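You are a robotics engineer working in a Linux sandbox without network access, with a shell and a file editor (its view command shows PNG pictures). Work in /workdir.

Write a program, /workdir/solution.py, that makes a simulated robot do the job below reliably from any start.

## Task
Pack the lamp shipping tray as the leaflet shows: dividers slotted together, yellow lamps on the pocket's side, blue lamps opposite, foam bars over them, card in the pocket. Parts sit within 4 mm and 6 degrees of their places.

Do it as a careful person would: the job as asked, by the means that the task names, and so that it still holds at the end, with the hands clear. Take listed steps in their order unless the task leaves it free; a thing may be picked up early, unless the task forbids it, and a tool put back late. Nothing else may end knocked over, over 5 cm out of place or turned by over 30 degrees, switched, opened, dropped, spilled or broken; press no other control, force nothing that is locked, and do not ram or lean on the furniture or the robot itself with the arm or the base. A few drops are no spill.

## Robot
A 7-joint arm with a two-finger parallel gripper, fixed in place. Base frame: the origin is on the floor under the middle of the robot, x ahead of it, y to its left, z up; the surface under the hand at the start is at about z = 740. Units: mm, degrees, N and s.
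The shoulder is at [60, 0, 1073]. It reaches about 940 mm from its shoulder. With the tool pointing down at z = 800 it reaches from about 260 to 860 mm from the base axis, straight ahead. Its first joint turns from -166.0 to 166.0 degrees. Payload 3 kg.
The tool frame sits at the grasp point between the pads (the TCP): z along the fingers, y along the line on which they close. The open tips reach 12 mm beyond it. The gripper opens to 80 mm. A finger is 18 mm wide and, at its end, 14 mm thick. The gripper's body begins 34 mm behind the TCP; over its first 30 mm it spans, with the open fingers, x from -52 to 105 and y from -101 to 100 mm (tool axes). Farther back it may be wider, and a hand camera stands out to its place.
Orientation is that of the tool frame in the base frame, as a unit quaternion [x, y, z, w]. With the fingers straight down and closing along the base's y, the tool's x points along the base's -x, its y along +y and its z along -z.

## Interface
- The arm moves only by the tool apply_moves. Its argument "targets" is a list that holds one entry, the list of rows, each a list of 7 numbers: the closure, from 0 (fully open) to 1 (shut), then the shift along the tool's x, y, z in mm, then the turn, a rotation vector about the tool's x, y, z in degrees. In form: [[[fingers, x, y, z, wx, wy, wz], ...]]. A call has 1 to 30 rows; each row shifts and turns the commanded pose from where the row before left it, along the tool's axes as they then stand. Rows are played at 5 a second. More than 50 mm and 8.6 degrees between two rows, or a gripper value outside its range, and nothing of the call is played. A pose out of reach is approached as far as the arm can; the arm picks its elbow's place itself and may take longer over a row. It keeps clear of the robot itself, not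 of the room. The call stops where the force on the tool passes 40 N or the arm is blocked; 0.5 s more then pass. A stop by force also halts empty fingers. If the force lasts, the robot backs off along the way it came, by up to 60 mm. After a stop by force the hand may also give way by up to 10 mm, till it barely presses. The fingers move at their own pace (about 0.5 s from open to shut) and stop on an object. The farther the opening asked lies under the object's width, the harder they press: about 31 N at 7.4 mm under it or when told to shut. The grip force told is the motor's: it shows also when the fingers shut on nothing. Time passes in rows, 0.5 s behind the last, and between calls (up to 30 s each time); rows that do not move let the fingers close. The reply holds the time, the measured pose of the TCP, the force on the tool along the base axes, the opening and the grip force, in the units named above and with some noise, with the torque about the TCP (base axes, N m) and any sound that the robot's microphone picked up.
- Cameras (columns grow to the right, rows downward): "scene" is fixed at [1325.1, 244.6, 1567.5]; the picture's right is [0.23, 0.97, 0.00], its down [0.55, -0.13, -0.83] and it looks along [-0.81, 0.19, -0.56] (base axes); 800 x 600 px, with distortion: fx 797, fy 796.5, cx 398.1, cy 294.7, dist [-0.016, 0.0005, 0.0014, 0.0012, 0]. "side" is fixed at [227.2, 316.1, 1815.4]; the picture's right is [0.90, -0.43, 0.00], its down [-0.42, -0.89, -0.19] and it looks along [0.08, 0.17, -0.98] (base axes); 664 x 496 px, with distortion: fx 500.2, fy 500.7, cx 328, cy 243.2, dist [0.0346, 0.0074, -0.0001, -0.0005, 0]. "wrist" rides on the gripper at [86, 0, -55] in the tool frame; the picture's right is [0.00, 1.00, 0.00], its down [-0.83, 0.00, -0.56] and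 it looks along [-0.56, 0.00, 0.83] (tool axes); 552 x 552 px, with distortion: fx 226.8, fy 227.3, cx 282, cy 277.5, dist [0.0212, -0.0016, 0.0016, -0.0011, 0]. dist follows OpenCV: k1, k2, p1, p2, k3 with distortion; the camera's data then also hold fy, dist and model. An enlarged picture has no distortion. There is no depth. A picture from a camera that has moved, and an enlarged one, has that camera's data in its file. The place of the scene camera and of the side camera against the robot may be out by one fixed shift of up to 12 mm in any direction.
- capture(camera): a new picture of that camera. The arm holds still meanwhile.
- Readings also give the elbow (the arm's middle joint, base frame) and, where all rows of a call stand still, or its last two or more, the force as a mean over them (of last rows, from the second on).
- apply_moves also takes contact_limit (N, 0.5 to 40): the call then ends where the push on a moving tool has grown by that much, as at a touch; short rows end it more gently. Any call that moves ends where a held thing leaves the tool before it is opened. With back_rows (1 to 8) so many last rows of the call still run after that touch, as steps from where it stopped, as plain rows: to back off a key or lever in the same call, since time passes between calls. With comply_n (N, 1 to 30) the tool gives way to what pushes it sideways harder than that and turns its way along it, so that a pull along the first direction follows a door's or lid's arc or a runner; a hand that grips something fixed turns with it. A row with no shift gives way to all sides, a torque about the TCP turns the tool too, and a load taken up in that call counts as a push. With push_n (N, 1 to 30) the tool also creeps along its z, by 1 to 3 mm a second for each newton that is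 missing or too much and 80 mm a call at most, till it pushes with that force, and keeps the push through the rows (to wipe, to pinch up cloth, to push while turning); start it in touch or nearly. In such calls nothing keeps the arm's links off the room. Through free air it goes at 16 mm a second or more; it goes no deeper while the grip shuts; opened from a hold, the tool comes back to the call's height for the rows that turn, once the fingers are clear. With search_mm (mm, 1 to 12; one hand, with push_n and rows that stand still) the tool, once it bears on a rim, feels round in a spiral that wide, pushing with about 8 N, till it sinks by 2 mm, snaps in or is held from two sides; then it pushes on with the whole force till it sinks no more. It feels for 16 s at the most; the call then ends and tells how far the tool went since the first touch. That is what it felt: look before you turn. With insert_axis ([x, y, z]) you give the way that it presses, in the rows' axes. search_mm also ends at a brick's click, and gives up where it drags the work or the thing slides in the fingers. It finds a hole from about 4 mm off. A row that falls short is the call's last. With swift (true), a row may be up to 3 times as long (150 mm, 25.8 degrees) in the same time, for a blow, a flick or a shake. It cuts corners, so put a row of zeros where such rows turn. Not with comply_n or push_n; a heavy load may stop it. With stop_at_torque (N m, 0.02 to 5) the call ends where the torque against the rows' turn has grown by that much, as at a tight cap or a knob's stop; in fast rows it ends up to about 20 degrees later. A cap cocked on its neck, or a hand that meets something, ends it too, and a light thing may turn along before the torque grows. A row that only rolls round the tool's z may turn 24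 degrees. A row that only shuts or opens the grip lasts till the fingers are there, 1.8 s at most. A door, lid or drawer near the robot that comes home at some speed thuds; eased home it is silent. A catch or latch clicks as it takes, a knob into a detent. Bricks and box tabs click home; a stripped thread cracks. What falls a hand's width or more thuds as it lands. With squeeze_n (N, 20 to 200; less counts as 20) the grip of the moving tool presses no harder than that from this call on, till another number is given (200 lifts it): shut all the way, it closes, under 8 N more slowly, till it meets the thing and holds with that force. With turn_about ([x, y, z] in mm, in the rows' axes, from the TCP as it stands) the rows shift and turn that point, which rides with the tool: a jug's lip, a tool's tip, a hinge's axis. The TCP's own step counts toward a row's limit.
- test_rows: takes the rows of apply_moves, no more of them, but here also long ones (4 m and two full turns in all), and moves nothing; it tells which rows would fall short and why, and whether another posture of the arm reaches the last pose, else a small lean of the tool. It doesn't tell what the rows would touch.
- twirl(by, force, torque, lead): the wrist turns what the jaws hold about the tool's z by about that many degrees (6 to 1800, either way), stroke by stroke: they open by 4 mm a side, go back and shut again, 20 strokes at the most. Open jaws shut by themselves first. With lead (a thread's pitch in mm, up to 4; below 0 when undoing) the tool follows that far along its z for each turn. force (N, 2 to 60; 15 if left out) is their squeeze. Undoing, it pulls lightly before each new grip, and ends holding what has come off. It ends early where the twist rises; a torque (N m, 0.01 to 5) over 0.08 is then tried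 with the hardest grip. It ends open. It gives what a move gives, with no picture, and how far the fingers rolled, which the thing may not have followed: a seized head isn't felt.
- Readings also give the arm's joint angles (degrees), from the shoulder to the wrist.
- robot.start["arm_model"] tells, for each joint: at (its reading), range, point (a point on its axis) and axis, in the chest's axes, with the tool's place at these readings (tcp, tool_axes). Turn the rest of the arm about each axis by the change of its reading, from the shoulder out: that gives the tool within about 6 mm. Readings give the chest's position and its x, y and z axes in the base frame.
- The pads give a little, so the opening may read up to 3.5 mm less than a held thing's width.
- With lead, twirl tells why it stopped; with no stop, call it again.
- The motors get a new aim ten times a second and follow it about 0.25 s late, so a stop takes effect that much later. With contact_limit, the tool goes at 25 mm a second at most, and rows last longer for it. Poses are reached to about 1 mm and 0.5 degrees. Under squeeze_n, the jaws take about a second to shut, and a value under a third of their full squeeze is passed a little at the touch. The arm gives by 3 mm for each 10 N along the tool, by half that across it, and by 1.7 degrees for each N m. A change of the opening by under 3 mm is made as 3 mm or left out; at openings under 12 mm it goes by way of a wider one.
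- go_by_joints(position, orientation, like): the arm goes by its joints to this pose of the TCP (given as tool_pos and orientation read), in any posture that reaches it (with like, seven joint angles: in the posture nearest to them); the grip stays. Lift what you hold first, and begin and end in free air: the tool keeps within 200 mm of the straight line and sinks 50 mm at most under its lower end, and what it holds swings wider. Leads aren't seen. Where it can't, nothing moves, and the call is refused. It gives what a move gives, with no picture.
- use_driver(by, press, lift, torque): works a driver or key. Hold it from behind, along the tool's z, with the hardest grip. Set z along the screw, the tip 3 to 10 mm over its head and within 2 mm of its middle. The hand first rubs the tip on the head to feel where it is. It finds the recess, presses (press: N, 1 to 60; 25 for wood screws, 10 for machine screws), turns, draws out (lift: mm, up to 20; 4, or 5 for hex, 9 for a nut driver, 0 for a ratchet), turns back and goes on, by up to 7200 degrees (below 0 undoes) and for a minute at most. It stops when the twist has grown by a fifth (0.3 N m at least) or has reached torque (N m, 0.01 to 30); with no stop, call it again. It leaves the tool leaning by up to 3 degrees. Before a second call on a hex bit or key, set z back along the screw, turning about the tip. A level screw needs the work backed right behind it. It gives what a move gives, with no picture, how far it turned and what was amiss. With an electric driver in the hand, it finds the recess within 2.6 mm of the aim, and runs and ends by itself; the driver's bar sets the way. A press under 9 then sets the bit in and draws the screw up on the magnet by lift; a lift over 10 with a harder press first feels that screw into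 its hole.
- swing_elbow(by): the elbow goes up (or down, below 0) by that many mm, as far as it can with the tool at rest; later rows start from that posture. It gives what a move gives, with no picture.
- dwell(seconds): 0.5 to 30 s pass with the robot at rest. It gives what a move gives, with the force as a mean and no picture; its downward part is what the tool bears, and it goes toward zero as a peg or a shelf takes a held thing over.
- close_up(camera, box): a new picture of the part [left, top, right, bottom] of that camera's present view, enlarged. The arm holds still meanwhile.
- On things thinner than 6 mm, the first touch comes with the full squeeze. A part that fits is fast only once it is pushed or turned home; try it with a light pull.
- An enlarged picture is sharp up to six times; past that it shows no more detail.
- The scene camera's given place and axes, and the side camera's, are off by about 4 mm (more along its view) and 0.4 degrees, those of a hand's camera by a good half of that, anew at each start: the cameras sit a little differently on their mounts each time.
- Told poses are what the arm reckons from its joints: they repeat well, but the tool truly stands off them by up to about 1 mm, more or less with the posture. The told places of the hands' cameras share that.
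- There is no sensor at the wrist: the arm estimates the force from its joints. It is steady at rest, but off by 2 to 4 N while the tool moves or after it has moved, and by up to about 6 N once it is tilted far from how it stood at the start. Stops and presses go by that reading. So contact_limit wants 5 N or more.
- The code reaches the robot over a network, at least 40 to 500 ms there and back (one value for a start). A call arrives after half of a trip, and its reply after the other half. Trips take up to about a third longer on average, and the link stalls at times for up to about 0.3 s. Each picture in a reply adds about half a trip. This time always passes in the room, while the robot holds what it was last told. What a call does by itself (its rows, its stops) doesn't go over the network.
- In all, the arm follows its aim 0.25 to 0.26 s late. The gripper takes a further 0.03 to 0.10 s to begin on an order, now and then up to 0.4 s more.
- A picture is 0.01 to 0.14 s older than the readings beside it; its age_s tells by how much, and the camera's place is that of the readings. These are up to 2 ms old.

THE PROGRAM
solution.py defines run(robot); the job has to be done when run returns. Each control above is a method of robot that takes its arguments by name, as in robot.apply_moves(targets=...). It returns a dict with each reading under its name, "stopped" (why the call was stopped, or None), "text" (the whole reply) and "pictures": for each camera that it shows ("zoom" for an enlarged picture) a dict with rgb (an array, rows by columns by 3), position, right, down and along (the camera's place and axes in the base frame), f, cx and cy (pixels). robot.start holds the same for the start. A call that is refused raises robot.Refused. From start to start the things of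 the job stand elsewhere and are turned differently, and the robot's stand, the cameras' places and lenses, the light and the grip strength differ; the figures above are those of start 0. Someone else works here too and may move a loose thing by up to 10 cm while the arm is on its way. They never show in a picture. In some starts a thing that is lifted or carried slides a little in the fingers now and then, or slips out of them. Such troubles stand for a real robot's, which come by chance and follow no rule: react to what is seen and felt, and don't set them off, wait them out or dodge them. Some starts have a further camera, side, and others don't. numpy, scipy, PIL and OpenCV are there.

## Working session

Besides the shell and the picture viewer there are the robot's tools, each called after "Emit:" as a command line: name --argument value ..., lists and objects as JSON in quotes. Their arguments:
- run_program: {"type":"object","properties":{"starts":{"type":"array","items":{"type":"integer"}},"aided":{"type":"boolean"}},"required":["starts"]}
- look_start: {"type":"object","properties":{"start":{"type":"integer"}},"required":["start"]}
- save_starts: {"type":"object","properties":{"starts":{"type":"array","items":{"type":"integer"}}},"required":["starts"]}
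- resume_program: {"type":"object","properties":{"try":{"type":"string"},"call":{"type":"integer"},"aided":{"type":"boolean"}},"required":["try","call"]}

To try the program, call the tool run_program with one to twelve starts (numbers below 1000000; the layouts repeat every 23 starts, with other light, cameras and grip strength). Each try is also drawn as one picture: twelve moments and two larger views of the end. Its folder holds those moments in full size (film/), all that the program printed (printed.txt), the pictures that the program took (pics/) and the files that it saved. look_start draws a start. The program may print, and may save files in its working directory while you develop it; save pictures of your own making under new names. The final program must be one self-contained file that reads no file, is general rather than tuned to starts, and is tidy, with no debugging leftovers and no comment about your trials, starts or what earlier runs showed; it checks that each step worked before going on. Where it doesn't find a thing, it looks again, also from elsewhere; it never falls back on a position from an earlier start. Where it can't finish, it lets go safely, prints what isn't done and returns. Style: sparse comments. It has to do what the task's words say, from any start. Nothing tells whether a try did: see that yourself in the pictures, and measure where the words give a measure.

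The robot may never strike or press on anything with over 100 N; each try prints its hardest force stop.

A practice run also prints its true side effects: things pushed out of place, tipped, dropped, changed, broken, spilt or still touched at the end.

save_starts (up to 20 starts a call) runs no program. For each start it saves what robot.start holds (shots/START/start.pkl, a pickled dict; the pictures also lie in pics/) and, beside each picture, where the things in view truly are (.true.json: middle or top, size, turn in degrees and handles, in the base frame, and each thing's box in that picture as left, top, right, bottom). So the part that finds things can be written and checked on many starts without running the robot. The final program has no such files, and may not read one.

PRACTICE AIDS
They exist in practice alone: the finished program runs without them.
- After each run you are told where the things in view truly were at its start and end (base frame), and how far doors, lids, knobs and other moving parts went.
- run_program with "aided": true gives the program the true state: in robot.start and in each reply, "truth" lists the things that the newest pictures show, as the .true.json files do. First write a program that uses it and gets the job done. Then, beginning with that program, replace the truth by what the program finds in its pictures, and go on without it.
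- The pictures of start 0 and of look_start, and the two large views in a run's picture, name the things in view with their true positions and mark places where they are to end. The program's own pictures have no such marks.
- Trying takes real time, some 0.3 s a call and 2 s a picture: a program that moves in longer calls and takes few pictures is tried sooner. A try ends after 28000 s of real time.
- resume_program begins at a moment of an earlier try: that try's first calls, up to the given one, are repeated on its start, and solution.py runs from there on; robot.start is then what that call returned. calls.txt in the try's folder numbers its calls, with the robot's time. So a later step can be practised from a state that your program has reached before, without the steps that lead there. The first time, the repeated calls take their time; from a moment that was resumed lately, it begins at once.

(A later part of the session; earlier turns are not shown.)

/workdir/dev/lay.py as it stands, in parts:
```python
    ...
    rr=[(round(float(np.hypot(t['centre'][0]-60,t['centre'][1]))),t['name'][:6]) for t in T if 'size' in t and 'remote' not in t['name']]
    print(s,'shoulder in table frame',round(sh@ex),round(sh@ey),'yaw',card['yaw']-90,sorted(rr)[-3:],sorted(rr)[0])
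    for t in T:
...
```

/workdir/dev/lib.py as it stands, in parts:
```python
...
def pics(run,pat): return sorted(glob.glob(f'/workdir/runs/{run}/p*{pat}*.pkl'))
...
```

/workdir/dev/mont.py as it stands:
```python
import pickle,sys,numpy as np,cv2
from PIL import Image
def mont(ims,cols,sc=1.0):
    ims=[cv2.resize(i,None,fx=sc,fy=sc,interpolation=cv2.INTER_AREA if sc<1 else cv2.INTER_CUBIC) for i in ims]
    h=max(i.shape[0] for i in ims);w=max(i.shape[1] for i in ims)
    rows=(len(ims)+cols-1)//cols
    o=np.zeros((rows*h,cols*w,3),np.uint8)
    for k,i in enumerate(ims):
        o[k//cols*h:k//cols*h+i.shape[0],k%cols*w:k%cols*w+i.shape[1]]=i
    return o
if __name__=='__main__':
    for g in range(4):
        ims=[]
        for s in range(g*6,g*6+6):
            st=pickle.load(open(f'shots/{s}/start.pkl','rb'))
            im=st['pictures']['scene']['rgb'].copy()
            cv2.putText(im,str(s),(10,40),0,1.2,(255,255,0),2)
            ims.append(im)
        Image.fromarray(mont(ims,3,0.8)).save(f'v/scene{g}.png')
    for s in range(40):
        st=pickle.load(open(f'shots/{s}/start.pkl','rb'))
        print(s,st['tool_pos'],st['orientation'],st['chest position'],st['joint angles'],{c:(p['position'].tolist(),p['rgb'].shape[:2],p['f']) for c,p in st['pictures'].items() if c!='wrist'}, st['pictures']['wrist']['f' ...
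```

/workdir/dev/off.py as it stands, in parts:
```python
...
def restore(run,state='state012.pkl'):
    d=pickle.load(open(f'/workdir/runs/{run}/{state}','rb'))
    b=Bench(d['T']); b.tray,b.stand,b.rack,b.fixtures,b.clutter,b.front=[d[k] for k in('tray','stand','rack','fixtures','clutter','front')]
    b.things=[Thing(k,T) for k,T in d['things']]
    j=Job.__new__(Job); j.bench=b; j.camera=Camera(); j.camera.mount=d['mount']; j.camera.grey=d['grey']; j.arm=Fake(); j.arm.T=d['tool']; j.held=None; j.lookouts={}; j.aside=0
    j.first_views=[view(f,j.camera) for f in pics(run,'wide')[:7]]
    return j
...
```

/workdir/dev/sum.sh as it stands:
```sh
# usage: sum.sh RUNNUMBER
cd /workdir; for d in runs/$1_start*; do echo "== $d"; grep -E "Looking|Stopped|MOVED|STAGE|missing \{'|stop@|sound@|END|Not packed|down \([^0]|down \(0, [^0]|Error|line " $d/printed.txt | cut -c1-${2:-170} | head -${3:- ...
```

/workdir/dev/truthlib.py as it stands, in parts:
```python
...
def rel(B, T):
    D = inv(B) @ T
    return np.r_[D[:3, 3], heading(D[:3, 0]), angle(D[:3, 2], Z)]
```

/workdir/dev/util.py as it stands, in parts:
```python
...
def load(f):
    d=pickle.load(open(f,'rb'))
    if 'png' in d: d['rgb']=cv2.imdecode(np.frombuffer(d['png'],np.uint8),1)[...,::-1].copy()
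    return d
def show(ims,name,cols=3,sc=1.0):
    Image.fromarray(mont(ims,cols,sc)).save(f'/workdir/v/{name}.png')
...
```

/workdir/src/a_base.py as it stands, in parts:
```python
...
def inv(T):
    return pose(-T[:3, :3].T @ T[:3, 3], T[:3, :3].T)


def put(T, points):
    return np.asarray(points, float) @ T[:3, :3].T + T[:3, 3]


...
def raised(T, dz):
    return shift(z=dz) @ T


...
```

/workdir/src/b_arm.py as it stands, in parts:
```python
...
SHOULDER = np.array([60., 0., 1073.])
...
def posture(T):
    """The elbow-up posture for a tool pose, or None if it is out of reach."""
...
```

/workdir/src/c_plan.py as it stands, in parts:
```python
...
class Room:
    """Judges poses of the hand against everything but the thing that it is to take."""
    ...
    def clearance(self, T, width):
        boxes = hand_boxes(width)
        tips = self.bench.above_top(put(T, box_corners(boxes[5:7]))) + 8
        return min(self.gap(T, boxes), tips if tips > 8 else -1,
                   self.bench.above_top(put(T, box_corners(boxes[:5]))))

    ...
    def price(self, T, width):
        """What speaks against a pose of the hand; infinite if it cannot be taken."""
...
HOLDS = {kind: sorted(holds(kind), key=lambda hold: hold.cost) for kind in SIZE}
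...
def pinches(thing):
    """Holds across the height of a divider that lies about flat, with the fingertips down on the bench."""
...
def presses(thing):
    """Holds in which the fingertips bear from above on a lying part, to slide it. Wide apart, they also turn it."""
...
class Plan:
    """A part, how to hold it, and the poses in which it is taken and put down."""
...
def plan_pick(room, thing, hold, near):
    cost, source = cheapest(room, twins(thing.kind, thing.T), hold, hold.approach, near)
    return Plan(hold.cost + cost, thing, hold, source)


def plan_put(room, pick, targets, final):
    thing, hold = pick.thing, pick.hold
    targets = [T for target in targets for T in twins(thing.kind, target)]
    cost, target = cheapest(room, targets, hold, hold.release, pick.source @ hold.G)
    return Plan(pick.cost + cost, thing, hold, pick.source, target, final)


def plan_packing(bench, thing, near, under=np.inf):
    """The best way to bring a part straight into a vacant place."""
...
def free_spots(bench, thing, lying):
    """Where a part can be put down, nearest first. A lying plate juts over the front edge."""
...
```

Emit:
run_program --starts '[47,49,51,55]' --aided true

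```text
start 47: the program ran to its end; ended at 837 s after 472 calls; force stops 1, the hardest at 40 N; side effects: none; picture: runs/022_start47/film.png
truly, at the start (base frame, mm): long divider middle [676.0, 139.0, 742.0], turned 48.0 degrees; short divider middle [567.0, 239.0, 771.0], turned 45.0 degrees; short divider middle [590.0, 216.0, 771.0], turned 45.0 degrees; short divider middle [614.0, 192.0, 771.0], turned 45.0 degrees; green batch card middle [544.0, 262.0, 783.0], turned 45.0 degrees; yellow stick lamp middle [55.0, 514.0, 797.0], turned 37.0 degrees; yellow stick lamp middle [254.0, 701.0, 797.0], turned -21.0 degrees; yellow stick lamp middle [426.0, 641.0, 797.0], turned 53.0 degrees; yellow stick lamp middle [137.0, 603.0, 797.0], turned -20.0 degrees; pink foam bar middle [304.0, 278.0, 749.0], turned -37.0 degrees; blue stick lamp middle [479.0, 730.0, 797.0], turned -118.0 degrees; blue stick lamp middle [179.0, 380.0, 797.0], turned 91.0 degrees; blue stick lamp middle [250.0, 600.0, 805.0], turned -45.0 degrees; blue stick lamp middle [205.0, 668.0, 797.0], turned 107.0 degrees; pink foam bar middle [360.0, 332.0, 749.0], turned -45.0 degrees; remote middle [610.0, 6.0, 748.0], turned -48.0 degrees
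truly, at the end (base frame, mm): long divider middle [453.0, 424.0, 799.0], turned -45.0 degrees; short divider middle [491.0, 386.0, 799.0], turned 45.0 degrees; short divider middle [453.0, 424.0, 799.0], turned 45.0 degrees; short divider middle [415.0, 462.0, 799.0], turned 46.0 degrees; green batch card middle [359.0, 407.0, 802.0], turned 135.0 degrees; yellow stick lamp middle [449.0, 382.0, 803.0], turned 37.0 degrees; yellow stick lamp middle [373.0, 457.0, 803.0], turned -20.0 degrees; yellow stick lamp middle [487.0, 344.0, 803.0], turned 53.0 degrees; yellow stick lamp middle [410.0, 420.0, 803.0], turned -20.0 degrees; pink foam bar middle [430.0, 400.0, 833.0], turned -45.0 degrees; blue stick lamp middle [457.0, 467.0, 803.0], turned 33.0 degrees; blue stick lamp middle [533.0, 390.0, 803.0], turned 31.0 degrees; blue stick lamp middle [419.0, 504.0, 803.0], turned -45.0 degrees; blue stick lamp middle [495.0, 428.0, 803.0], turned 107.0 degrees; pink foam bar middle [477.0, 447.0, 833.0], turned -45.0 degrees; lamp shipping tray middle [450.0, 421.0, 775.0], turned -45.0 degrees

start 49: the program ran to its end; ended at 590 s after 316 calls; force stops 0; side effects: none; picture: runs/022_start49/film.png
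truly, at the start (base frame, mm): long divider middle [684.0, -276.0, 745.0], turned 3.0 degrees; short divider middle [670.0, -132.0, 771.0], turned 0.0 degrees; short divider middle [670.0, -165.0, 771.0], turned 0.0 degrees; short divider middle [670.0, -198.0, 771.0], turned 0.0 degrees; green batch card middle [670.0, -99.0, 783.0], turned 0.0 degrees; yellow stick lamp middle [475.0, 272.0, 797.0], turned 30.0 degrees; yellow stick lamp middle [856.0, 385.0, 797.0], turned 119.0 degrees; yellow stick lamp middle [600.0, 439.0, 797.0], turned 57.0 degrees; yellow stick lamp middle [875.0, 256.0, 797.0], turned -144.0 degrees; pink foam bar middle [518.0, -144.0, 749.0], turned 87.0 degrees; blue stick lamp middle [577.0, 348.0, 805.0], turned -90.0 degrees; blue stick lamp middle [504.0, 411.0, 797.0], turned 144.0 degrees; blue stick lamp middle [497.0, 348.0, 797.0], turned -28.0 degrees; blue stick lamp middle [661.0, 435.0, 797.0], turned 48.0 degrees; pink foam bar middle [538.0, 125.0, 749.0], turned 110.0 degrees; yellow lead middle [618.0, 515.0, 743.0]
truly, at the end (base frame, mm): long divider middle [684.0, -276.0, 745.0], turned 3.0 degrees; short divider middle [670.0, -132.0, 771.0], turned 0.0 degrees; short divider middle [670.0, -165.0, 771.0], turned 0.0 degrees; short divider middle [670.0, -198.0, 771.0], turned 0.0 degrees; green batch card middle [670.0, -99.0, 783.0], turned 0.0 degrees; yellow stick lamp middle [475.0, 272.0, 797.0], turned 30.0 degrees; yellow stick lamp middle [856.0, 385.0, 797.0], turned 119.0 degrees; yellow stick lamp middle [600.0, 439.0, 797.0], turned 57.0 degrees; yellow stick lamp middle [875.0, 256.0, 797.0], turned -144.0 degrees; pink foam bar middle [518.0, -144.0, 749.0], turned 87.0 degrees; blue stick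 lamp middle [577.0, 348.0, 805.0], turned -90.0 degrees; blue stick lamp middle [504.0, 411.0, 797.0], turned 144.0 degrees; blue stick lamp middle [497.0, 348.0, 797.0], turned -28.0 degrees; blue stick lamp middle [661.0, 435.0, 797.0], turned 48.0 degrees; pink foam bar middle [538.0, 125.0, 749.0], turned 110.0 degrees; light switch rocker middle [1135.0, -150.0, 1193.0], turned to 7.0 degrees (shut -7.0, open 7.0)
truly, parts that move: light switch rocker turns from -7 (shut) to 7 (open) degrees: 7 at the start, 7 to 7 on the way, 7 at the end

start 51: the program ran to its end; ended at 711 s after 404 calls; force stops 0; side effects: none; picture: runs/022_start51/film.png
truly, at the start (base frame, mm): long divider middle [603.0, 216.0, 765.0], turned 50.0 degrees; short divider middle [496.0, 310.0, 771.0], turned 45.0 degrees; short divider middle [520.0, 286.0, 771.0], turned 45.0 degrees; short divider middle [543.0, 263.0, 771.0], turned 45.0 degrees; green batch card middle [473.0, 333.0, 783.0], turned 45.0 degrees; yellow stick lamp middle [439.0, 601.0, 797.0], turned 31.0 degrees; yellow stick lamp middle [167.0, 765.0, 797.0], turned 174.0 degrees; yellow stick lamp middle [251.0, 305.0, 797.0], turned -49.0 degrees; yellow stick lamp middle [269.0, 668.0, 805.0], turned -45.0 degrees; pink foam bar middle [160.0, 412.0, 749.0], turned -46.0 degrees; blue stick lamp middle [14.0, 653.0, 797.0], turned -18.0 degrees; blue stick lamp middle [322.0, 739.0, 797.0], turned 51.0 degrees; blue stick lamp middle [376.0, 685.0, 797.0], turned -168.0 degrees; blue stick lamp middle [271.0, 873.0, 797.0], turned 74.0 degrees; pink foam bar middle [302.0, 364.0, 749.0], turned -46.0 degrees; lamp shipping tray middle [379.0, 492.0, 775.0], turned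 -45.0 degrees
truly, at the end (base frame, mm): long divider middle [382.0, 495.0, 799.0], turned 135.0 degrees; short divider middle [420.0, 457.0, 799.0], turned 45.0 degrees; short divider middle [382.0, 496.0, 799.0], turned 45.0 degrees; short divider middle [343.0, 533.0, 799.0], turned 45.0 degrees; green batch card middle [285.0, 478.0, 802.0], turned 135.0 degrees; yellow stick lamp middle [416.0, 414.0, 803.0], turned 31.0 degrees; yellow stick lamp middle [340.0, 491.0, 803.0], turned 174.0 degrees; yellow stick lamp middle [377.0, 453.0, 803.0], turned 56.0 degrees; yellow stick lamp middle [302.0, 529.0, 803.0], turned -45.0 degrees; pink foam bar middle [405.0, 519.0, 833.0], turned -45.0 degrees; blue stick lamp middle [348.0, 576.0, 803.0], turned -18.0 degrees; blue stick lamp middle [386.0, 538.0, 803.0], turned 66.0 degrees; blue stick lamp middle [463.0, 461.0, 803.0], turned -168.0 degrees; blue stick lamp middle [424.0, 499.0, 803.0], turned 178.0 degrees; pink foam bar middle [359.0, 472.0, 833.0], turned -45.0 degrees; lamp shipping tray middle [379.0, 492.0, 775.0], turned -45.0 degrees
truly, parts that move: light switch rocker turns from -7 (shut) to 7 (open) degrees: 7 at the start, 7 to 7 on the way, 7 at the end

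start 55: the program ran to its end; ended at 680 s after 374 calls; force stops 0; side effects: none; picture: runs/022_start55/film.png
truly, at the start (base frame, mm): long divider middle [740.0, 146.0, 765.0], turned 46.0 degrees; short divider middle [673.0, 274.0, 771.0], turned 45.0 degrees; short divider middle [697.0, 251.0, 771.0], turned 45.0 degrees; short divider middle [720.0, 228.0, 771.0], turned 45.0 degrees; green batch card middle [650.0, 298.0, 783.0], turned 45.0 degrees; yellow stick lamp middle [564.0, 613.0, 797.0], turned 126.0 degrees; yellow stick lamp middle [534.0, 668.0, 797.0], turned -81.0 degrees; yellow stick lamp middle [388.0, 748.0, 797.0], turned 2.0 degrees; yellow stick lamp middle [480.0, 718.0, 797.0], turned 72.0 degrees; pink foam bar middle [398.0, 317.0, 749.0], turned -41.0 degrees; blue stick lamp middle [201.0, 603.0, 797.0], turned 44.0 degrees; blue stick lamp middle [219.0, 485.0, 797.0], turned 110.0 degrees; blue stick lamp middle [299.0, 451.0, 797.0], turned -158.0 degrees; blue stick lamp middle [275.0, 656.0, 797.0], turned 179.0 degrees; pink foam bar middle [468.0, 355.0, 749.0], turned -45.0 degrees; lamp shipping tray middle [556.0, 457.0, 775.0], turned -45.0 degrees
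truly, at the end (base frame, mm): long divider middle [558.0, 459.0, 799.0], turned 135.0 degrees; short divider middle [597.0, 421.0, 799.0], turned 45.0 degrees; short divider middle [557.0, 459.0, 799.0], turned 45.0 degrees; short divider middle [520.0, 497.0, 799.0], turned 45.0 degrees; green batch card middle [465.0, 441.0, 802.0], turned 135.0 degrees; yellow stick lamp middle [477.0, 492.0, 803.0], turned 126.0 degrees; yellow stick lamp middle [554.0, 416.0, 803.0], turned -36.0 degrees; yellow stick lamp middle [593.0, 379.0, 803.0], turned 63.0 degrees; yellow stick lamp middle [516.0, 455.0, 803.0], turned 27.0 degrees; pink foam bar middle [582.0, 482.0, 833.0], turned -45.0 degrees; blue stick lamp middle [524.0, 540.0, 803.0], turned 44.0 degrees; blue stick lamp middle [640.0, 425.0, 803.0], turned 65.0 degrees; blue stick lamp middle [563.0, 501.0, 803.0], turned -157.0 degrees; blue stick lamp middle [601.0, 463.0, 803.0], turned 180.0 degrees; pink foam bar middle [534.0, 436.0, 833.0], turned -45.0 degrees; lamp shipping tray middle [556.0, 456.0, 775.0], turned -45.0 degrees
```

```bash
cd /workdir && sh dev/sum.sh 022 200 40; cut -c1-200 runs/022_start49/printed.txt | grep -v '^       ' | head -60
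```

```text
== runs/022_start47
long divider STAGE cost 136 G [108.5   7.5   0. ] [  -0. -127. -127.] from [360. -43.   2.  93.  90.] to [ 240. -258.    2.   25.   90.] [call 41 p12 t58 real 129 cpu 52 379MB]
   stop@51: stopped in row 6: the force on the tool passed its limit at 40 N (the  [ 1.  -0.6  0.7]
Looking again: no free way
   down (2.5, 0) aim -3 touched height 20.3 [-0.8  1.6  2.6] 31.2
   down (-2.5, 0) aim -3 touched height -1.2 [ 0.1 -0.2  1.2] 31.2
foam bar STAGE cost 147 G [-54.   0.   6.] [-0. -0. 90.] from [   0. -131.    9.  180.    0.] to [ 200. -179.    9.  180.    0.] [call 381 p69 t704 real 599 cpu 195 432MB]
   stop@394: stopped in row 20: the held thing left the tool; the commanded pose is [ 0.3 -0.8  0.3]
   sound@394: ['heard: thud']
Looking again: stopped in row 20: the held thing left the tool; the commanded pose is now the measured one
END [call 472 p84 t837 real 673 cpu 208 468MB]
== runs/022_start49
Looking again: no long divider within reach
Looking again: no long divider within reach
Looking again: no long divider within reach
Looking again: no long divider within reach
Looking again: no long divider within reach
Looking again: no long divider within reach
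Looking again: no long divider within reach
Looking again: no long divider within reach
Looking again: no long divider within reach
Not packed: 1 x long divider, 3 x short divider, 4 x blue lamp, 4 x yellow lamp, 2 x foam bar, 1 x card
END [call 316 p68 t590 real 653 cpu 345 592MB]
== runs/022_start51
blue lamp STAGE cost 96 G [ 0.  0. 32.] [-0. 42.  0.] from [-346.  189.   57.  -60.    0.] to [-340.  -80.   57.   60.    0.] [call 188 p36 t328 real 313 cpu 104 355MB]
foam bar STAGE cost 92 G [0. 0. 6.] [-0. -0. 90.] from [  36. -149.    9.  179.    0.] to [-100. -220.    9.  180.    0.] [call 338 p63 t611 real 525 cpu 162 355MB]
END [call 404 p72 t711 real 579 cpu 166 355MB]
== runs/022_start55
   MOVED by [-54.2 -16.3   0.   -0.2   0. ] err[0.  0.1 0. ] tilt 0/0
foam bar STAGE cost 51 G [0. 0. 6.] [-0. -0. 90.] from [  10. -138.    9.  180.    0.] to [ 140. -200.    9.  180.    0.] [call 314 p61 t583 real 493 cpu 151 363MB]
END [call 374 p70 t680 real 544 cpu 156 363MB]
leaflet [102. 174.   0.   5.   0.] e0.71 c0.78
leaflet [-699.  203.    0.   -1.    0.] e0.75 c0.78
leaflet [750. 172.   0.   0.   0.] e0.78 c0.72
calibrated 5 [-0.6  0.3  0.   0.1  0. ] [ 3.6  0.1 -0.1 -0.1 -0.  -0. ] 0.2902670867219281
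stand [245. -50.   0.  -0.   0.] e0.48 c0.38
rack [-235.  -50.    0.    0.    0.] e0.72 c0.33
  stock long divider [357. -36.   6.  93.  98.] err[0.2 0.8 0.8] tilt 98/97
  stock short divider [278. -50.  31.  90.   0.] err[-0.   0.6  0. ] tilt 0/0
  stock short divider [245. -51.  31.  90.   0.] err[-0.3  0.1  0. ] tilt 0/0
  stock short divider [212. -50.  31.  90.   0.] err[-0.4  0.3  0. ] tilt 0/0
  stock blue lamp [-268. -143.   65.   90.    0.] err[-0.7 -0.4  0. ] tilt 0/0
  stock blue lamp [-268. -223.   57.   90.    0.] err[-0.7 -0.4  0. ] tilt 0/0
  stock blue lamp [-331. -217.   57.   90.    0.] err[-0.5 -0.9  0. ] tilt 0/0
  stock blue lamp [-356.  -59.   57.   90.    0.] err[-1.4 -0.1  0. ] tilt 0/0
  stock yellow lamp [-306.  136.   57.   90.    0.] err[-1.6  0.2  0. ] tilt 0/0
  stock yellow lamp [-192. -246.   57.   90.    0.] err[-0.5 -0.6  0. ] tilt 0/0
  stock yellow lamp [-176.  155.   57.   90.    0.] err[-0.5  0.3  0. ] tilt 0/0
  stock yellow lamp [-359. -120.   57.   90.    0.] err[-0.7 -0.8  0. ] tilt 0/0
  stock foam bar [ -45. -182.    9.   20.    0.] err[-0.4  0.3  0. ] tilt 0/0
  stock foam bar [ 223. -202.    9.  177.    0.] err[-0.8  0.8  0. ] tilt 0/0
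  stock card [180. -50.  44.  90.   0.] err[0.2 0.4 0.5] tilt 0/0
  missing {} front -274.5 [call 44 p12 t56 real 131 cpu 52 399MB]
Looking again: no long divider within reach
[call 44 p12 t56 real 133 cpu 54 399MB]
  stock long divider [357. -36.   6.  93.  98.] err[0.2 0.8 1.1] tilt 98/97
  stock short divider [278. -51.  31.  90.   0.] err[-0.1  0.2  0. ] tilt 0/0
  stock short divider [245. -50.  31.  90.   0.] err[-0.3  0.4  0. ] tilt 0/0
  stock short divider [212. -50.  31.  90.   0.] err[-0.5  0.4  0. ] tilt 0/0
  stock blue lamp [-268. -143.   65.   90.    0.] err[-0.8 -0.   0. ] tilt 0/0
  stock blue lamp [-269. -223.   57.   90.    0.] err[-0.7  0.2  0. ] tilt 0/0
  stock blue lamp [-331. -216.   57.   90.    0.] err[-0.6 -0.4  0. ] tilt 0/0
  stock blue lamp [-356.  -58.   57.   90.    0.] err[-1.2  0.3  0. ] tilt 0/0
  stock yellow lamp [-305.  136.   57.   90.    0.] err[-1.2 -0.3  0. ] tilt 0/0
  stock yellow lamp [-359. -120.   57.   90.    0.] err[-0.7 -0.3  0. ] tilt 0/0
  stock yellow lamp [-192. -246.   57.   90.    0.] err[-0.5 -0.6  0. ] tilt 0/0
  stock yellow lamp [-176.  155.   57.   90.    0.] err[-0.6 -0.   0. ] tilt 0/0
  stock foam bar [ -45. -182.    9.   20.    0.] err[-0.3  0.2  0. ] tilt 0/0
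  stock foam bar [ 224. -202.    9.  177.    0.] err[-0.6  0.7  0. ] tilt 0/0
  stock card [179. -50.  44.  90.   0.] err[-0.   0.5  0.5] tilt 0/0
  missing {} front -274.5 [call 75 p19 t117 real 185 cpu 87 497MB]
Looking again: no long divider within reach
[call 75 p19 t117 real 187 cpu 89 497MB]
  stock long divider [357. -36.   5.  93.  98.] err[0.2 0.9 0.4] tilt 98/97
  stock short divider [278. -50.  31.  90.   0.] err[-0.3  0.4  0. ] tilt 0/0
  stock short divider [245. -50.  31.  90.   0.] err[-0.5  0.4  0. ] tilt 0/0
  stock short divider [212. -50.  31.  90.   0.] err[-0.6  0.4  0. ] tilt 0/0
  stock blue lamp [-268. -143.   65.   90.    0.] err[-0.5 -0.1  0. ] tilt 0/0
  stock blue lamp [-268. -223.   57.   90.    0.] err[-0.3  0.   0. ] tilt 0/0
  stock blue lamp [-331. -216.   57.   90.    0.] err[-0.2 -0.4  0. ] tilt 0/0
  stock blue lamp [-356.  -58.   57.   90.    0.] err[-1.1  0.3  0. ] tilt 0/0
  stock yellow lamp [-192. -245.   57.   90.    0.] err[-0.5 -0.5  0. ] tilt 0/0
  stock yellow lamp [-306.  137.   57.   90.    0.] err[-1.7  0.3  0. ] tilt 0/0
  stock yellow lamp [-359. -120.   57.   90.    0.] err[-0.3 -0.3  0. ] tilt 0/0
  stock yellow lamp [-176.  155.   57.   90.    0.] err[-0.9  0.5  0. ] tilt 0/0
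  stock foam bar [ -45. -182.    9.   20.    0.] err[-0.5  0.4  0. ] tilt 0/0
  stock foam bar [ 223. -202.    9.  177.    0.] err[-0.8  0.8  0. ] tilt 0/0
  stock card [179. -50.  44.  90.   0.] err[-0.   0.9  0.5] tilt 0/0
  missing {} front -274.5 [call 110 p26 t181 real 254 cpu 121 559MB]
Looking again: no long divider within reach
[call 110 p26 t181 real 257 cpu 123 559MB]
```

```bash
cd /workdir && cat dev/off.py dev/p2.py dev/util.py; ls runs/022_start49 | head -40; cut -c1-220 runs/022_start47/printed.txt | grep -v '^       ' | sed -n 20,50p; sed -n 45,56p runs/022_start47/calls.txt | cut -c1-250
```

```text
# offline job on a recorded run
from lib import *
import resource
class Fake: pass
def restore(run,state='state012.pkl'):
    d=pickle.load(open(f'/workdir/runs/{run}/{state}','rb'))
    b=Bench(d['T']); b.tray,b.stand,b.rack,b.fixtures,b.clutter,b.front=[d[k] for k in('tray','stand','rack','fixtures','clutter','front')]
    b.things=[Thing(k,T) for k,T in d['things']]
    j=Job.__new__(Job); j.bench=b; j.camera=Camera(); j.camera.mount=d['mount']; j.camera.grey=d['grey']; j.arm=Fake(); j.arm.T=d['tool']; j.held=None; j.lookouts={}; j.aside=0
    j.first_views=[view(f,j.camera) for f in pics(run,'wide')[:7]]
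    return j
def report(j):
    for t in j.bench.things: dbg('  stock',t.kind,rel(j.bench.T,t.T).round())
def mem(): return resource.getrusage(0).ru_maxrss//1000
import lib; lib.report=report
def case(run,n):
    """job and the seven wide views that end before picture n, with the state of that moment"""
    j=restore(run,'state%03d.pkl'%n)
    vs=[view(pics(run,'%03d_wide'%k)[0],j.camera) for k in range(n-7,n)]
    tr=true_things(sum([v.d['truth'] for v in vs],[]))
    return j,vs,tr
from off import *
for run,st in [('013_start1','state%03d.pkl'%k) for k in (12,19,26,33,40)]+[('013_start3','state012.pkl'),('013_start13','state012.pkl')]:
    j=restore(run,st); b=j.bench; th=[t for t in b.things if t.kind=='long divider'][0]
    t=time.time()
    try: p=j.choose('long divider')
    except Trouble as e: print(run,e,time.time()-t); continue
    print(run,'%.0f'%p.cost,p.final,p.hold.G[:3,3],p.hold.approach,'clear',Room(b,th).clearance(raised(p.source@p.hold.G,p.hold.short),p.hold.approach),rel(b.T,p.target).round(),'%.1fs'%(time.time()-t))
    room=Room(b,th); th.T=p.target; q=plan_packing(b,th,j.arm.T); Tg=q.source@q.hold.G; po=posture(Tg)
    r=Room(b); out=way_out(Tg)
    r1=r.route(raised(p.target@p.hold.G,60),moved(Tg,70*out),20); b.things.remove(th); r2=Room(b).route(raised(Tg,10),raised(q.target,62)@q.hold.G,4,('long divider',q.hold.G))
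    print('    then %.0f'%q.cost,q.hold.G[:3,3],rotvec((q.hold.G@FINGERS_DOWN)[:3,:3]).round(),{k:round(po[k]) for k in('twist','roll','stretch')},r1 and len(r1),r2 and len(r2))
import pickle,numpy as np,cv2,sys
from PIL import Image
sys.path.insert(0,'/workdir/dev')
from mont import mont
def load(f):
    d=pickle.load(open(f,'rb'))
    if 'png' in d: d['rgb']=cv2.imdecode(np.frombuffer(d['png'],np.uint8),1)[...,::-1].copy()
    return d
def show(ims,name,cols=3,sc=1.0):
    Image.fromarray(mont(ims,cols,sc)).save(f'/workdir/v/{name}.png')
from scipy.spatial.transform import Rotation as Rot
class Cam0:
    def __init__(s,d,fix=np.zeros(6)):
        s.rgb=d['rgb']; R=np.array([d['right'],d['down'],d['along']],float)
        u,_,vt=np.linalg.svd(R); R=u@vt
        s.p=np.array(d['position'],float)+R.T@fix[:3]
        s.R=Rot.from_rotvec(fix[3:],degrees=True).as_matrix().T@R
        s.f=d['f']; s.fy=d.get('fy',d['f']); s.cx=d['cx']; s.cy=d['cy']; s.dist=np.array(d.get('dist',[0]*5),float)
    def project(s,P):
        q=(np.asarray(P,float)-s.p)@s.R.T
        x,y=q[...,0]/q[...,2],q[...,1]/q[...,2]
        k1,k2,p1,p2,k3=s.dist; r=x*x+y*y; g=1+r*(k1+r*(k2+r*k3))
        return np.stack([s.cx+s.f*(x*g+2*p1*x*y+p2*(r+2*x*x)), s.cy+s.fy*(y*g+p1*(r+2*y*y)+2*p2*x*y)],-1)
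    def plane(s,O,ex,ey,xr,yr,res):
        xs=np.arange(xr[0],xr[1],res); ys=np.arange(yr[1],yr[0],-res)
        P=np.array(O,float)+xs[None,:,None]*np.array(ex,float)+ys[:,None,None]*np.array(ey,float)
        uv=s.project(P).astype(np.float32)
        return cv2.remap(s.rgb,uv[...,0],uv[...,1],cv2.INTER_CUBIC)
def grid(im,xr,yr,res,step=10):
    im=im.copy()
    for x in np.arange(np.ceil(xr[0]/step)*step,xr[1],step):
        u=int(round((x-xr[0])/res)); cv2.line(im,(u,0),(u,8),(0,255,255),1); cv2.putText(im,f'{x:.0f}',(u-10,20),0,.35,(0,255,255),1)
        for y in np.arange(np.ceil(yr[0]/step)*step,yr[1],step):
            v=int(round((yr[1]-y)/res)); cv2.circle(im,(u,v),1,(0,255,255),-1)
    for y in np.arange(np.ceil(yr[0]/step)*step,yr[1],step):
        v=int(round((yr[1]-y)/res)); cv2.putText(im,f'{y:.0f}',(2,v+4),0,.35,(0,255,255),1)
    return im
calls.txt
film
film.png
p000_wide.pkl
p001_wide.pkl
p002_wide.pkl
p003_wide.pkl
p004_wide.pkl
p005_wide.pkl
p006_wide.pkl
p007_cal.pkl
p008_cal.pkl
p009_cal.pkl
p010_cal.pkl
p011_cal.pkl
p012_wide.pkl
p013_wide.pkl
p014_wide.pkl
p015_wide.pkl
p016_wide.pkl
p017_wide.pkl
p018_wide.pkl
p019_wide.pkl
p020_wide.pkl
p021_wide.pkl
p022_wide.pkl
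p023_wide.pkl
p024_wide.pkl
p025_wide.pkl
p026_wide.pkl
p027_wide.pkl
p028_wide.pkl
p029_wide.pkl
p030_wide.pkl
p031_wide.pkl
p032_wide.pkl
p033_wide.pkl
p034_wide.pkl
p035_wide.pkl
p036_wide.pkl
  stock foam bar [  -2. -209.    9.    8.    0.] err[-0.2  0.1  0. ] tilt 0/0
  stock card [179. -50.  44.  90.   0.] err[-0.3  0.5  0.5] tilt 0/0
  missing {} front -274.0 [call 41 p12 t58 real 127 cpu 49 379MB]
long divider STAGE cost 136 G [108.5   7.5   0. ] [  -0. -127. -127.] from [360. -43.   2.  93.  90.] to [ 240. -258.    2.   25.   90.] [call 41 p12 t58 real 129 cpu 52 379MB]
   look e0.70 c0.54 shift [-0.4  0.  -0.4] err[0.  0.4 0. ] tilt 90/90
   look e0.75 c0.57 shift [ 0.   0.  -0.4] err[-0.3  0.4  0. ] tilt 90/90
   stop@51: stopped in row 6: the force on the tool passed its limit at 40 N (the  [ 1.  -0.6  0.7]
   gripped 48.9 32.7 off [-0.1  0.7 -2.7] touched [ 11.  57.   9.  79. -11.  44. -24.]
   in hand err[ 0.1 -0.4 11.4] tilt 90/90
   rests e0.73 c0.67 [-1.5  0.  -0.8 -0.   0. ] err[-0.8  0.3  0. ] tilt 90/90 true err[1.  0.3 0. ] tilt 90/90
long divider packs cost 65 G [68.  0. 22.] [ -0. -24.   0.] from [ 238. -258.    2. -155.   90.] to [  0.   0.  59. 180.   0.] [call 62 p15 t122 real 152 cpu 54 379MB]
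   look e0.52 c0.20 shift [-0.2  0.7  0. ] err[-0.9  0.2  0.7] tilt 91/90
   look e0.57 c0.19 shift [-0.   0.1 -0.2] err[-1.   0.3  0.8] tilt 90/90
   gripped 3.6 33.0 off [ 0.2  0.5 -0.2]  [-14.  49.  -6. 134.  68.  94. -95.]
   in hand err[ 0.2 -0.4  0. ] tilt 0/0
   down (0, 0) aim -3  height -0.4 [-1.3 -2.8  6.1] 3.6
   seated e0.59 c0.30 [-0.1 -0.7  0.   0.1  0. ]
   rests e0.59 c0.30 [-0.1 -0.7  0.   0.1  0. ] err[-0.8  0.8  0. ] tilt 0/0 true err[-0.9  0.   0. ] tilt 0/0
short divider packs cost 33 G [-30.   0.  22.] [-0.  0.  0.] from [278. -50.  31. -90.   0.] to [-54.   0.  59. -90.   0.] [call 79 p18 t155 real 170 cpu 56 379MB]
   look e0.54 c0.38 shift [-0.6  0.5  0. ] err[-1.   0.1  0. ] tilt 0/0
   look e0.61 c0.36 shift [0.2 0.2 0. ] err[-1.2  0.3  0. ] tilt 0/0
   gripped 3.3 33.0 off [ 0.9  0.5 -0.3]  [  8.  36.  12. 112. -14.  33. -16.]
   in hand err[-0.5  0.2 -0.4] tilt 0/0
   down (0, 0) aim -3 touched height 0.1 [ 1.  -0.7  1.1] 3.3
   seated e0.62 c0.38 [-0.7  0.2  0.   0.4  0. ]
   rests e0.62 c0.38 [-0.7  0.2  0.   0.4  0. ] err[-0.2  0.   0. ] tilt 0/0 true err[-0.5 -0.7  0. ] tilt 0/0
short divider packs cost 31 G [30.  0. 22.] [-0.  0.  0.] from [245. -50.  31. -90.   0.] to [  0.   0.  59. -90.   0.] [call 100 p21 t187 real 185 cpu 57 379MB]
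   look e0.60 c0.38 shift [-0.3  0.2  0. ] err[ 0.1 -0.2  0. ] tilt 0/0
   look e0.56 c0.37 shift [0.5 0.2 0. ] err[-0.2  0.2  0. ] tilt 0/0
   gripped 3.3 33.0 off [-0.5 -0.2 -0.1]  [  8.  29.  11. 127. -14.  26. -14.]
   in hand err[-0.4 -0.1 -0.5] tilt 0/0
45 96.0 s apply_moves
46 97.0 s apply_moves
47 97.3 s capture
48 98.8 s apply_moves
49 99.6 s apply_moves
50 100.5 s apply_moves
51 102.4 s apply_moves
52 104.1 s apply_moves
53 105.4 s apply_moves
54 110.8 s apply_moves
55 111.6 s apply_moves
56 112.5 s apply_moves
```

```bash
cd /workdir/dev && cat > r1.py <<'E'
from off import *
from util import *
for run in ('022_start49','013_start3'):
    j=restore(run); b=j.bench; th=[t for t in b.things if t.kind=='long divider'][0]
    print(run, rel(b.T,th.T).round(1), 'shoulder', put(inv(b.T),SHOULDER).round())
    room=Room(b,th)
    c=put(inv(b.T),b.clutter); c=c[(c[:,0]>330)&(c[:,0]<520)]
    print('clutter',len(c),c.min(0) if len(c) else '',c.max(0) if len(c) else '')
    rows=[]
    for hold in pinches(th):
        T=raised(th.T@hold.G,hold.short)
        rows.append((room.price(T,hold.approach),room.clearance(T,hold.approach),hold.G[0,3],hold.approach,posture(T) is not None))
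    rows.sort(key=lambda r:(r[0],-r[1])); print(rows[:6])
    print([ (round(h.cost),round(room.price(raised(th.T@h.G,1),h.width),1), round(room.clearance(raised(th.T@h.G,1),h.width),1)) for h in presses(th)][:20])
ims=[load(f)['rgb'] for f in pics('022_start49','wide')[5:7]]
show(ims,'a',2,1.3)
E
python3 r1.py
```

```text
022_start49 [356.7 -36.    5.8  93.1  98.5] shoulder [  79. -660.  333.]
clutter 1687 [ 384. -218.    4.] [516. 274.  28.]
[(8.5937185243188, 7.364884433932957, np.float64(-99.64285714285714), np.float64(64.12614890257242), True), (8.5937185243188, 7.364884433932957, np.float64(-99.64285714285714), np.float64(58.12614890257243), True), (np.float64(18.117699990873586), 9.373547561377805, np.float64(104.07142857142858), np.float64(58.12614890257243), True), (np.float64(18.215299988743414), 9.327500718986244, np.float64(104.07142857142858), np.float64(64.12614890257242), True), (np.float64(19.33838228945001), 12.874453366525927, np.float64(108.5), np.float64(58.12614890257243), True), (np.float64(19.33838228945001), 12.560867148690818, np.float64(108.5), np.float64(64.12614890257242), True)]
[(0, 4.0, 8.8), (0, 0.0, 15.8), (6, inf, -1.2), (6, inf, -2.2), (6, inf, -1.2), (6, inf, -2.2), (16, inf, -2.2), (16, inf, -2.2), (24, inf, -1.2), (24, inf, -1.2), (24, 4.0, 8.8), (24, inf, -1.2), (24, inf, -1.2), (24, inf, -1.2), (24, 0.0, 16.0), (24, inf, -1.2), (70, 1.3, 10.2), (70, inf, -10.2), (70, 0.0, 16.0), (70, 1.3, 10.2)]
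013_start3 [356.5 -36.3   5.8  93.4  97.2] shoulder [  80. -661.  332.]
clutter 934 [ 388. -222.    4.] [466.  288.   71.2]
[(np.float64(15.050616539667539), 9.679204425497868, np.float64(104.07142857142858), np.float64(58.11019004818384), True), (15.1281004516669, 5.85018283774491, np.float64(-99.64285714285714), np.float64(64.11019004818384), True), (15.1281004516669, 5.85018283774491, np.float64(-99.64285714285714), np.float64(58.11019004818384), True), (15.181595179189138, 5.839319197688226, np.float64(-95.21428571428571), np.float64(58.11019004818384), True), (16.252969190471582, 5.625643328446474, np.float64(-95.21428571428571), np.float64(64.11019004818384), True), (np.float64(16.874682363849388), 13.430092885664092, np.float64(108.5), np.float64(58.11019004818384), True)]
[(0, 4.0, 8.8), (0, 0.0, 15.5), (6, inf, -1.2), (6, inf, -2.2), (6, inf, -1.2), (6, inf, -2.2), (16, inf, -2.2), (16, inf, -2.2), (24, inf, -1.2), (24, inf, -1.2), (24, 4.0, 8.8), (24, inf, -1.2), (24, inf, -1.2), (24, inf, -1.2), (24, 0.0, 16.0), (24, inf, -1.2), (70, 1.7, 10.0), (70, inf, -10.3), (70, 0.0, 16.0), (70, 1.7, 10.0)]
```

View /workdir/v/a.png

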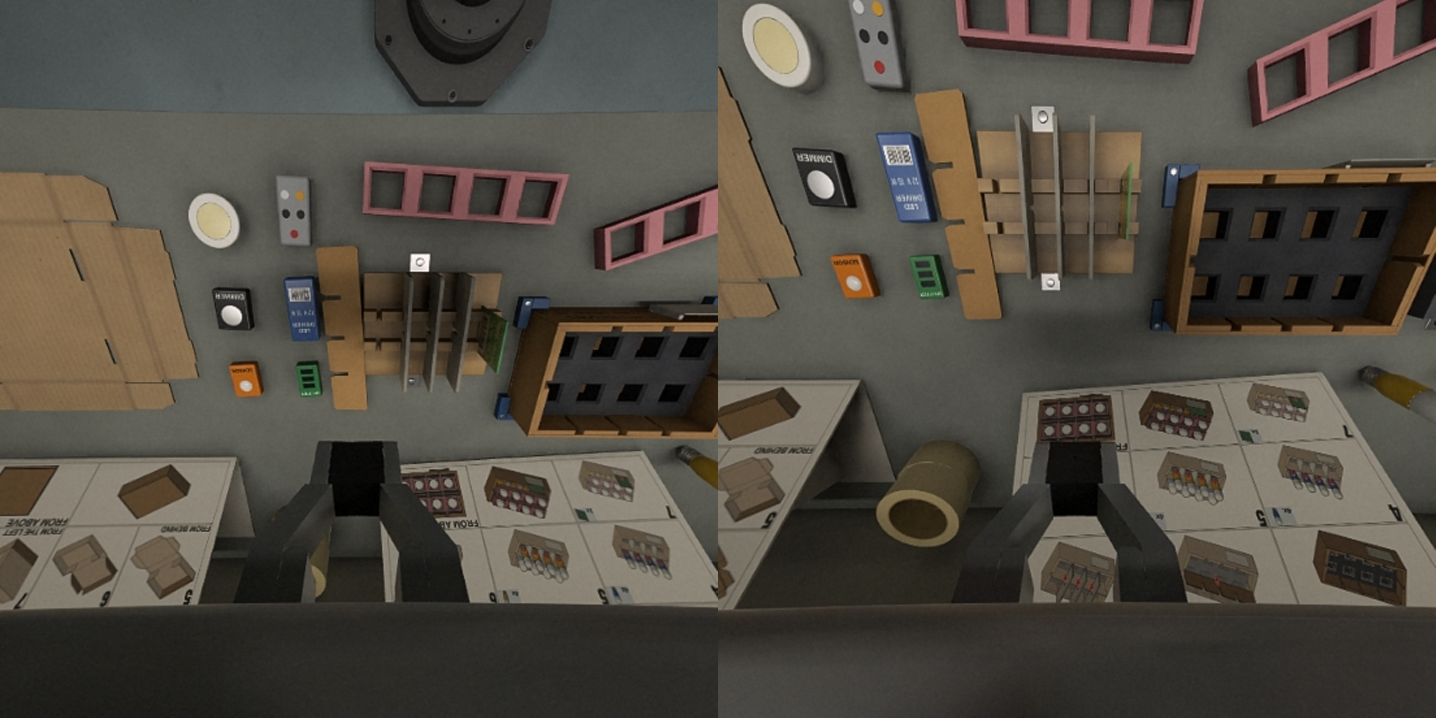

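```bash
cd /workdir/dev && cat > r2.py <<'E'
from off import *
for run in ('022_start49','013_start3'):
    j=restore(run); b=j.bench; th=[t for t in b.things if t.kind=='long divider'][0]; near=j.arm.T
    room, picks = Room(b, th), {}
    for hold in HOLDS[th.kind] + pinches(th):
        pick = plan_pick(room, th, hold, near)
        if pick.cost < picks.get(hold.G.tobytes(), Plan()).cost:
            picks[hold.G.tobytes()] = pick
    picks = sorted(picks.values(), key=lambda pick: pick.cost)[:16]
    print([(round(p.cost),round(p.hold.G[0,3])) for p in picks])
    for spot in free_spots(b,th,True):
        plan = min((plan_put(room, pick, [spot], False) for pick in picks), key=lambda plan: plan.cost)
        real,th.T=th.T,spot
        q=plan_packing(b,th,near)
        th.T=real
        print(rel(b.T,spot).round(), round(plan.cost,1), round(q.cost,1))
E
python3 r2.py
```

```text
[(34, -100), (46, 104), (47, -104), (49, 108), (52, -95), (57, 100)]
[(40, -95), (40, -100), (45, 104), (46, 108), (48, 100), (55, 95), (58, -104), (68, -91)]
[-400. -258.    2.  -25.   90.] 54.3 54.5
```

```bash
cd /workdir && grep -h "stop@" runs/0{09,1?,2?}_*/printed.txt | cut -c1-100 | sed 's/stop@[0-9]*//; s/row [0-9]*//; s/\[.*//' | sort | uniq -c | sort -rn | head -20; grep -l "passed its limit" runs/*/printed.txt; ls -d runs/*/state012.pkl | tr '\n' ' '
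```

```text
     13    : stopped in : the held thing left the tool; the commande 
      6    : stopped in : the held thing left the tool; the commanded pose is  
      2    : stopped in : the held thing left the tool; the commanded pose is 
      2    : stopped in : the force on the tool passed its limit at  
      1    : stopped in : the held thing left the tool; the command 
      1    : stopped in : the force on the tool passed its limit at 40 N (the  
      1    : stopped in : the force on the tool passed its limit at 40 N (the 
runs/008_start2/printed.txt
runs/009_start4/printed.txt
runs/009_start9/printed.txt
runs/014_start15/printed.txt
runs/022_start47/printed.txt
runs/010_start6/state012.pkl runs/011_start0/state012.pkl runs/011_start2/state012.pkl runs/011_start4/state012.pkl runs/011_start6/state012.pkl runs/012_start11/state012.pkl runs/012_start12/state012.pkl runs/012_start5/state012.pkl runs/012_start8/state012.pkl runs/012_start9/state012.pkl runs/013_start1/state012.pkl runs/013_start13/state012.pkl runs/013_start3/state012.pkl runs/014_start1/state012.pkl runs/014_start15/state012.pkl runs/014_start16/state012.pkl runs/014_start17/state012.pkl runs/015_start18/state012.pkl runs/015_start19/state012.pkl runs/015_start20/state012.pkl runs/015_start8/state012.pkl runs/016_start22/state012.pkl runs/016_start7/state012.pkl runs/016_start8/state012.pkl runs/018_start10/state012.pkl runs/018_start14/state012.pkl runs/018_start21/state012.pkl runs/018_start22/state012.pkl runs/019_start23/state012.pkl runs/019_start25/state012.pkl runs/019_start27/state012.pkl runs/019_start38/state012.pkl runs/020_start23/state012.pkl runs/020_start25/state012.pkl runs/020_start27/state012.pkl runs/020_start38/state012.pkl runs/021_start23/state012.pkl runs/021_start25/state012.pkl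 runs/021_start27/state012.pkl runs/022_start47/state012.pkl runs/022_start49/state012.pkl runs/022_start51/state012.pkl runs/022_start55/state012.pkl 
```

```bash
cd /workdir && for r in 008_start2 009_start4 009_start9 014_start15; do echo == $r; grep -B3 -A2 "passed its limit" runs/$r/printed.txt | cut -c1-200; done; grep -h "gripped 4[0-9]" runs/01[34]*/printed.txt runs/022*/printed.txt | head -20
```

```text
== 008_start2
  width 26.3 j [ 85  23  -6 149  16   8 -70]
TROUBLE missed call 264 tool (-94.4 -216.1 95.4 | 0.1 0.0 -0.8) w 61.4
foam bar packs cost 20 G (0.0 0.0 6.0 | -0.0 0.0 0.0) from [ -94. -215.] call 270
   stop@272: stopped in row 7: the force on the tool passed its limit at  [-0.4 -0.6  3.2]
  touched on the way down 11.536897329871666
   stop@273: stopped in row 1: the force on the tool passed its limit at  [-1.3 -1.3  5.1]
   stop@274: stopped in row 1: the force on the tool passed its limit at  [0.8 1.2 5. ]
   stop@275: stopped in row 1: the force on the tool passed its limit at  [-1.5  0.   5.7]
  width 2.2 j [ 86  22  -7 149  16  11 -71]
TROUBLE missed call 278 tool (-94.0 -214.4 103.5 | -0.9 0.1 -0.6) w 61.0
== 009_start4
   sound: ['heard: thud']
TROUBLE stopped on the way call 63 tool (150.8 -58.0 191.0 | 0.1 -0.6 -89.8) w 0.0
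  now short divider (196.0 -41.5 71.0 | 0.0 0.0 90.0) 57
   stop@70: stopped in row 2: the force on the tool passed its limit at  [ 1.3  0.2 -1.7]
short divider packs cost 30 G (44.0 0.0 22.0 | -0.0 12.0 0.0) from [212. -51.] call 71
  width 7.2 39.2 j [ 17  36   6 116   6  17 -30]
== 009_start9
  width 16.7 16.4 j [ 49  33  -7 126  11  21 -12]
  in hand err [0.1 0.2 0.6] tool frame [-0.2 -0.1 -0.6] tilt 0 yaw 0 w 14.2 call 264
  down: aim -2 touched False at (-0.1 -0.4 -0.5 | -0.1 0.1 -0.0) F [-1.4  0.6  6. ]
   stop@270: stopped in row 1: the force on the tool passed its limit at  [-1.2  1.1  2.1]
  rests [-0.5  0.8  0. ] tilt 0 yaw 0 [740.0, 758.0]
foam bar packs cost 35 G (0.0 0.0 6.0 | -0.0 0.0 0.0) from [  60. -200.] call 277
== 014_start15
   look e0.80 c0.78 shift [ 0.1 -0.4  0.1] err[ 0.1 -0.4  2.2] tilt 90/90
   gripped 49.0 22.0 off [0.4 0.1 0.2]  [ 63.  23. -19. 135.  30.  14. -28.]
   in hand err[-0.2  0.5  1.9] tilt 90/89
   stop@247: stopped in row 20: the force on the tool passed its limit at 40 N (the [0.5 2.1 3. ]
   rests e0.74 c0.66 [-0.6  0.8  1.3 -0.2  0.2] err[ 0.8 -0.4  1.8] tilt 90/90 true err[-0.2  0.6  0.9] tilt 90/90
short divider packs cost 44 G [44.  0. 22.] [-0. 12.  0.] from [212. -51.  31. -90.   0.] to [ 54.   0.  59. -90.   0.] [call 251 p48 t434 real 311 cpu 106 620MB]
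   gripped 48.9 26.8 off [-0.6 -0.6 -0.4]  [ 24.  56.  -6.  79.   1.  47. -33.]
   gripped 49.1 17.0 off [-0.2  0.2 -3.6] touched [-32.  39.   3. 113.   5.  31. -37.]
   gripped 48.7 39.3 off [-0.2 -0.4 -2.7]  [ 19.  57.  -2.  79.   2.  44. -31.]
   gripped 48.7 38.7 off [ 0.6 -1.3 -0.4]  [ 19.  27.  -1. 140.  36.   7. -30.]
   gripped 49.0 22.0 off [0.4 0.1 0.2]  [ 63.  23. -19. 135.  30.  14. -28.]
   gripped 48.9 32.7 off [-0.1  0.7 -2.7] touched [ 11.  57.   9.  79. -11.  44. -24.]
```

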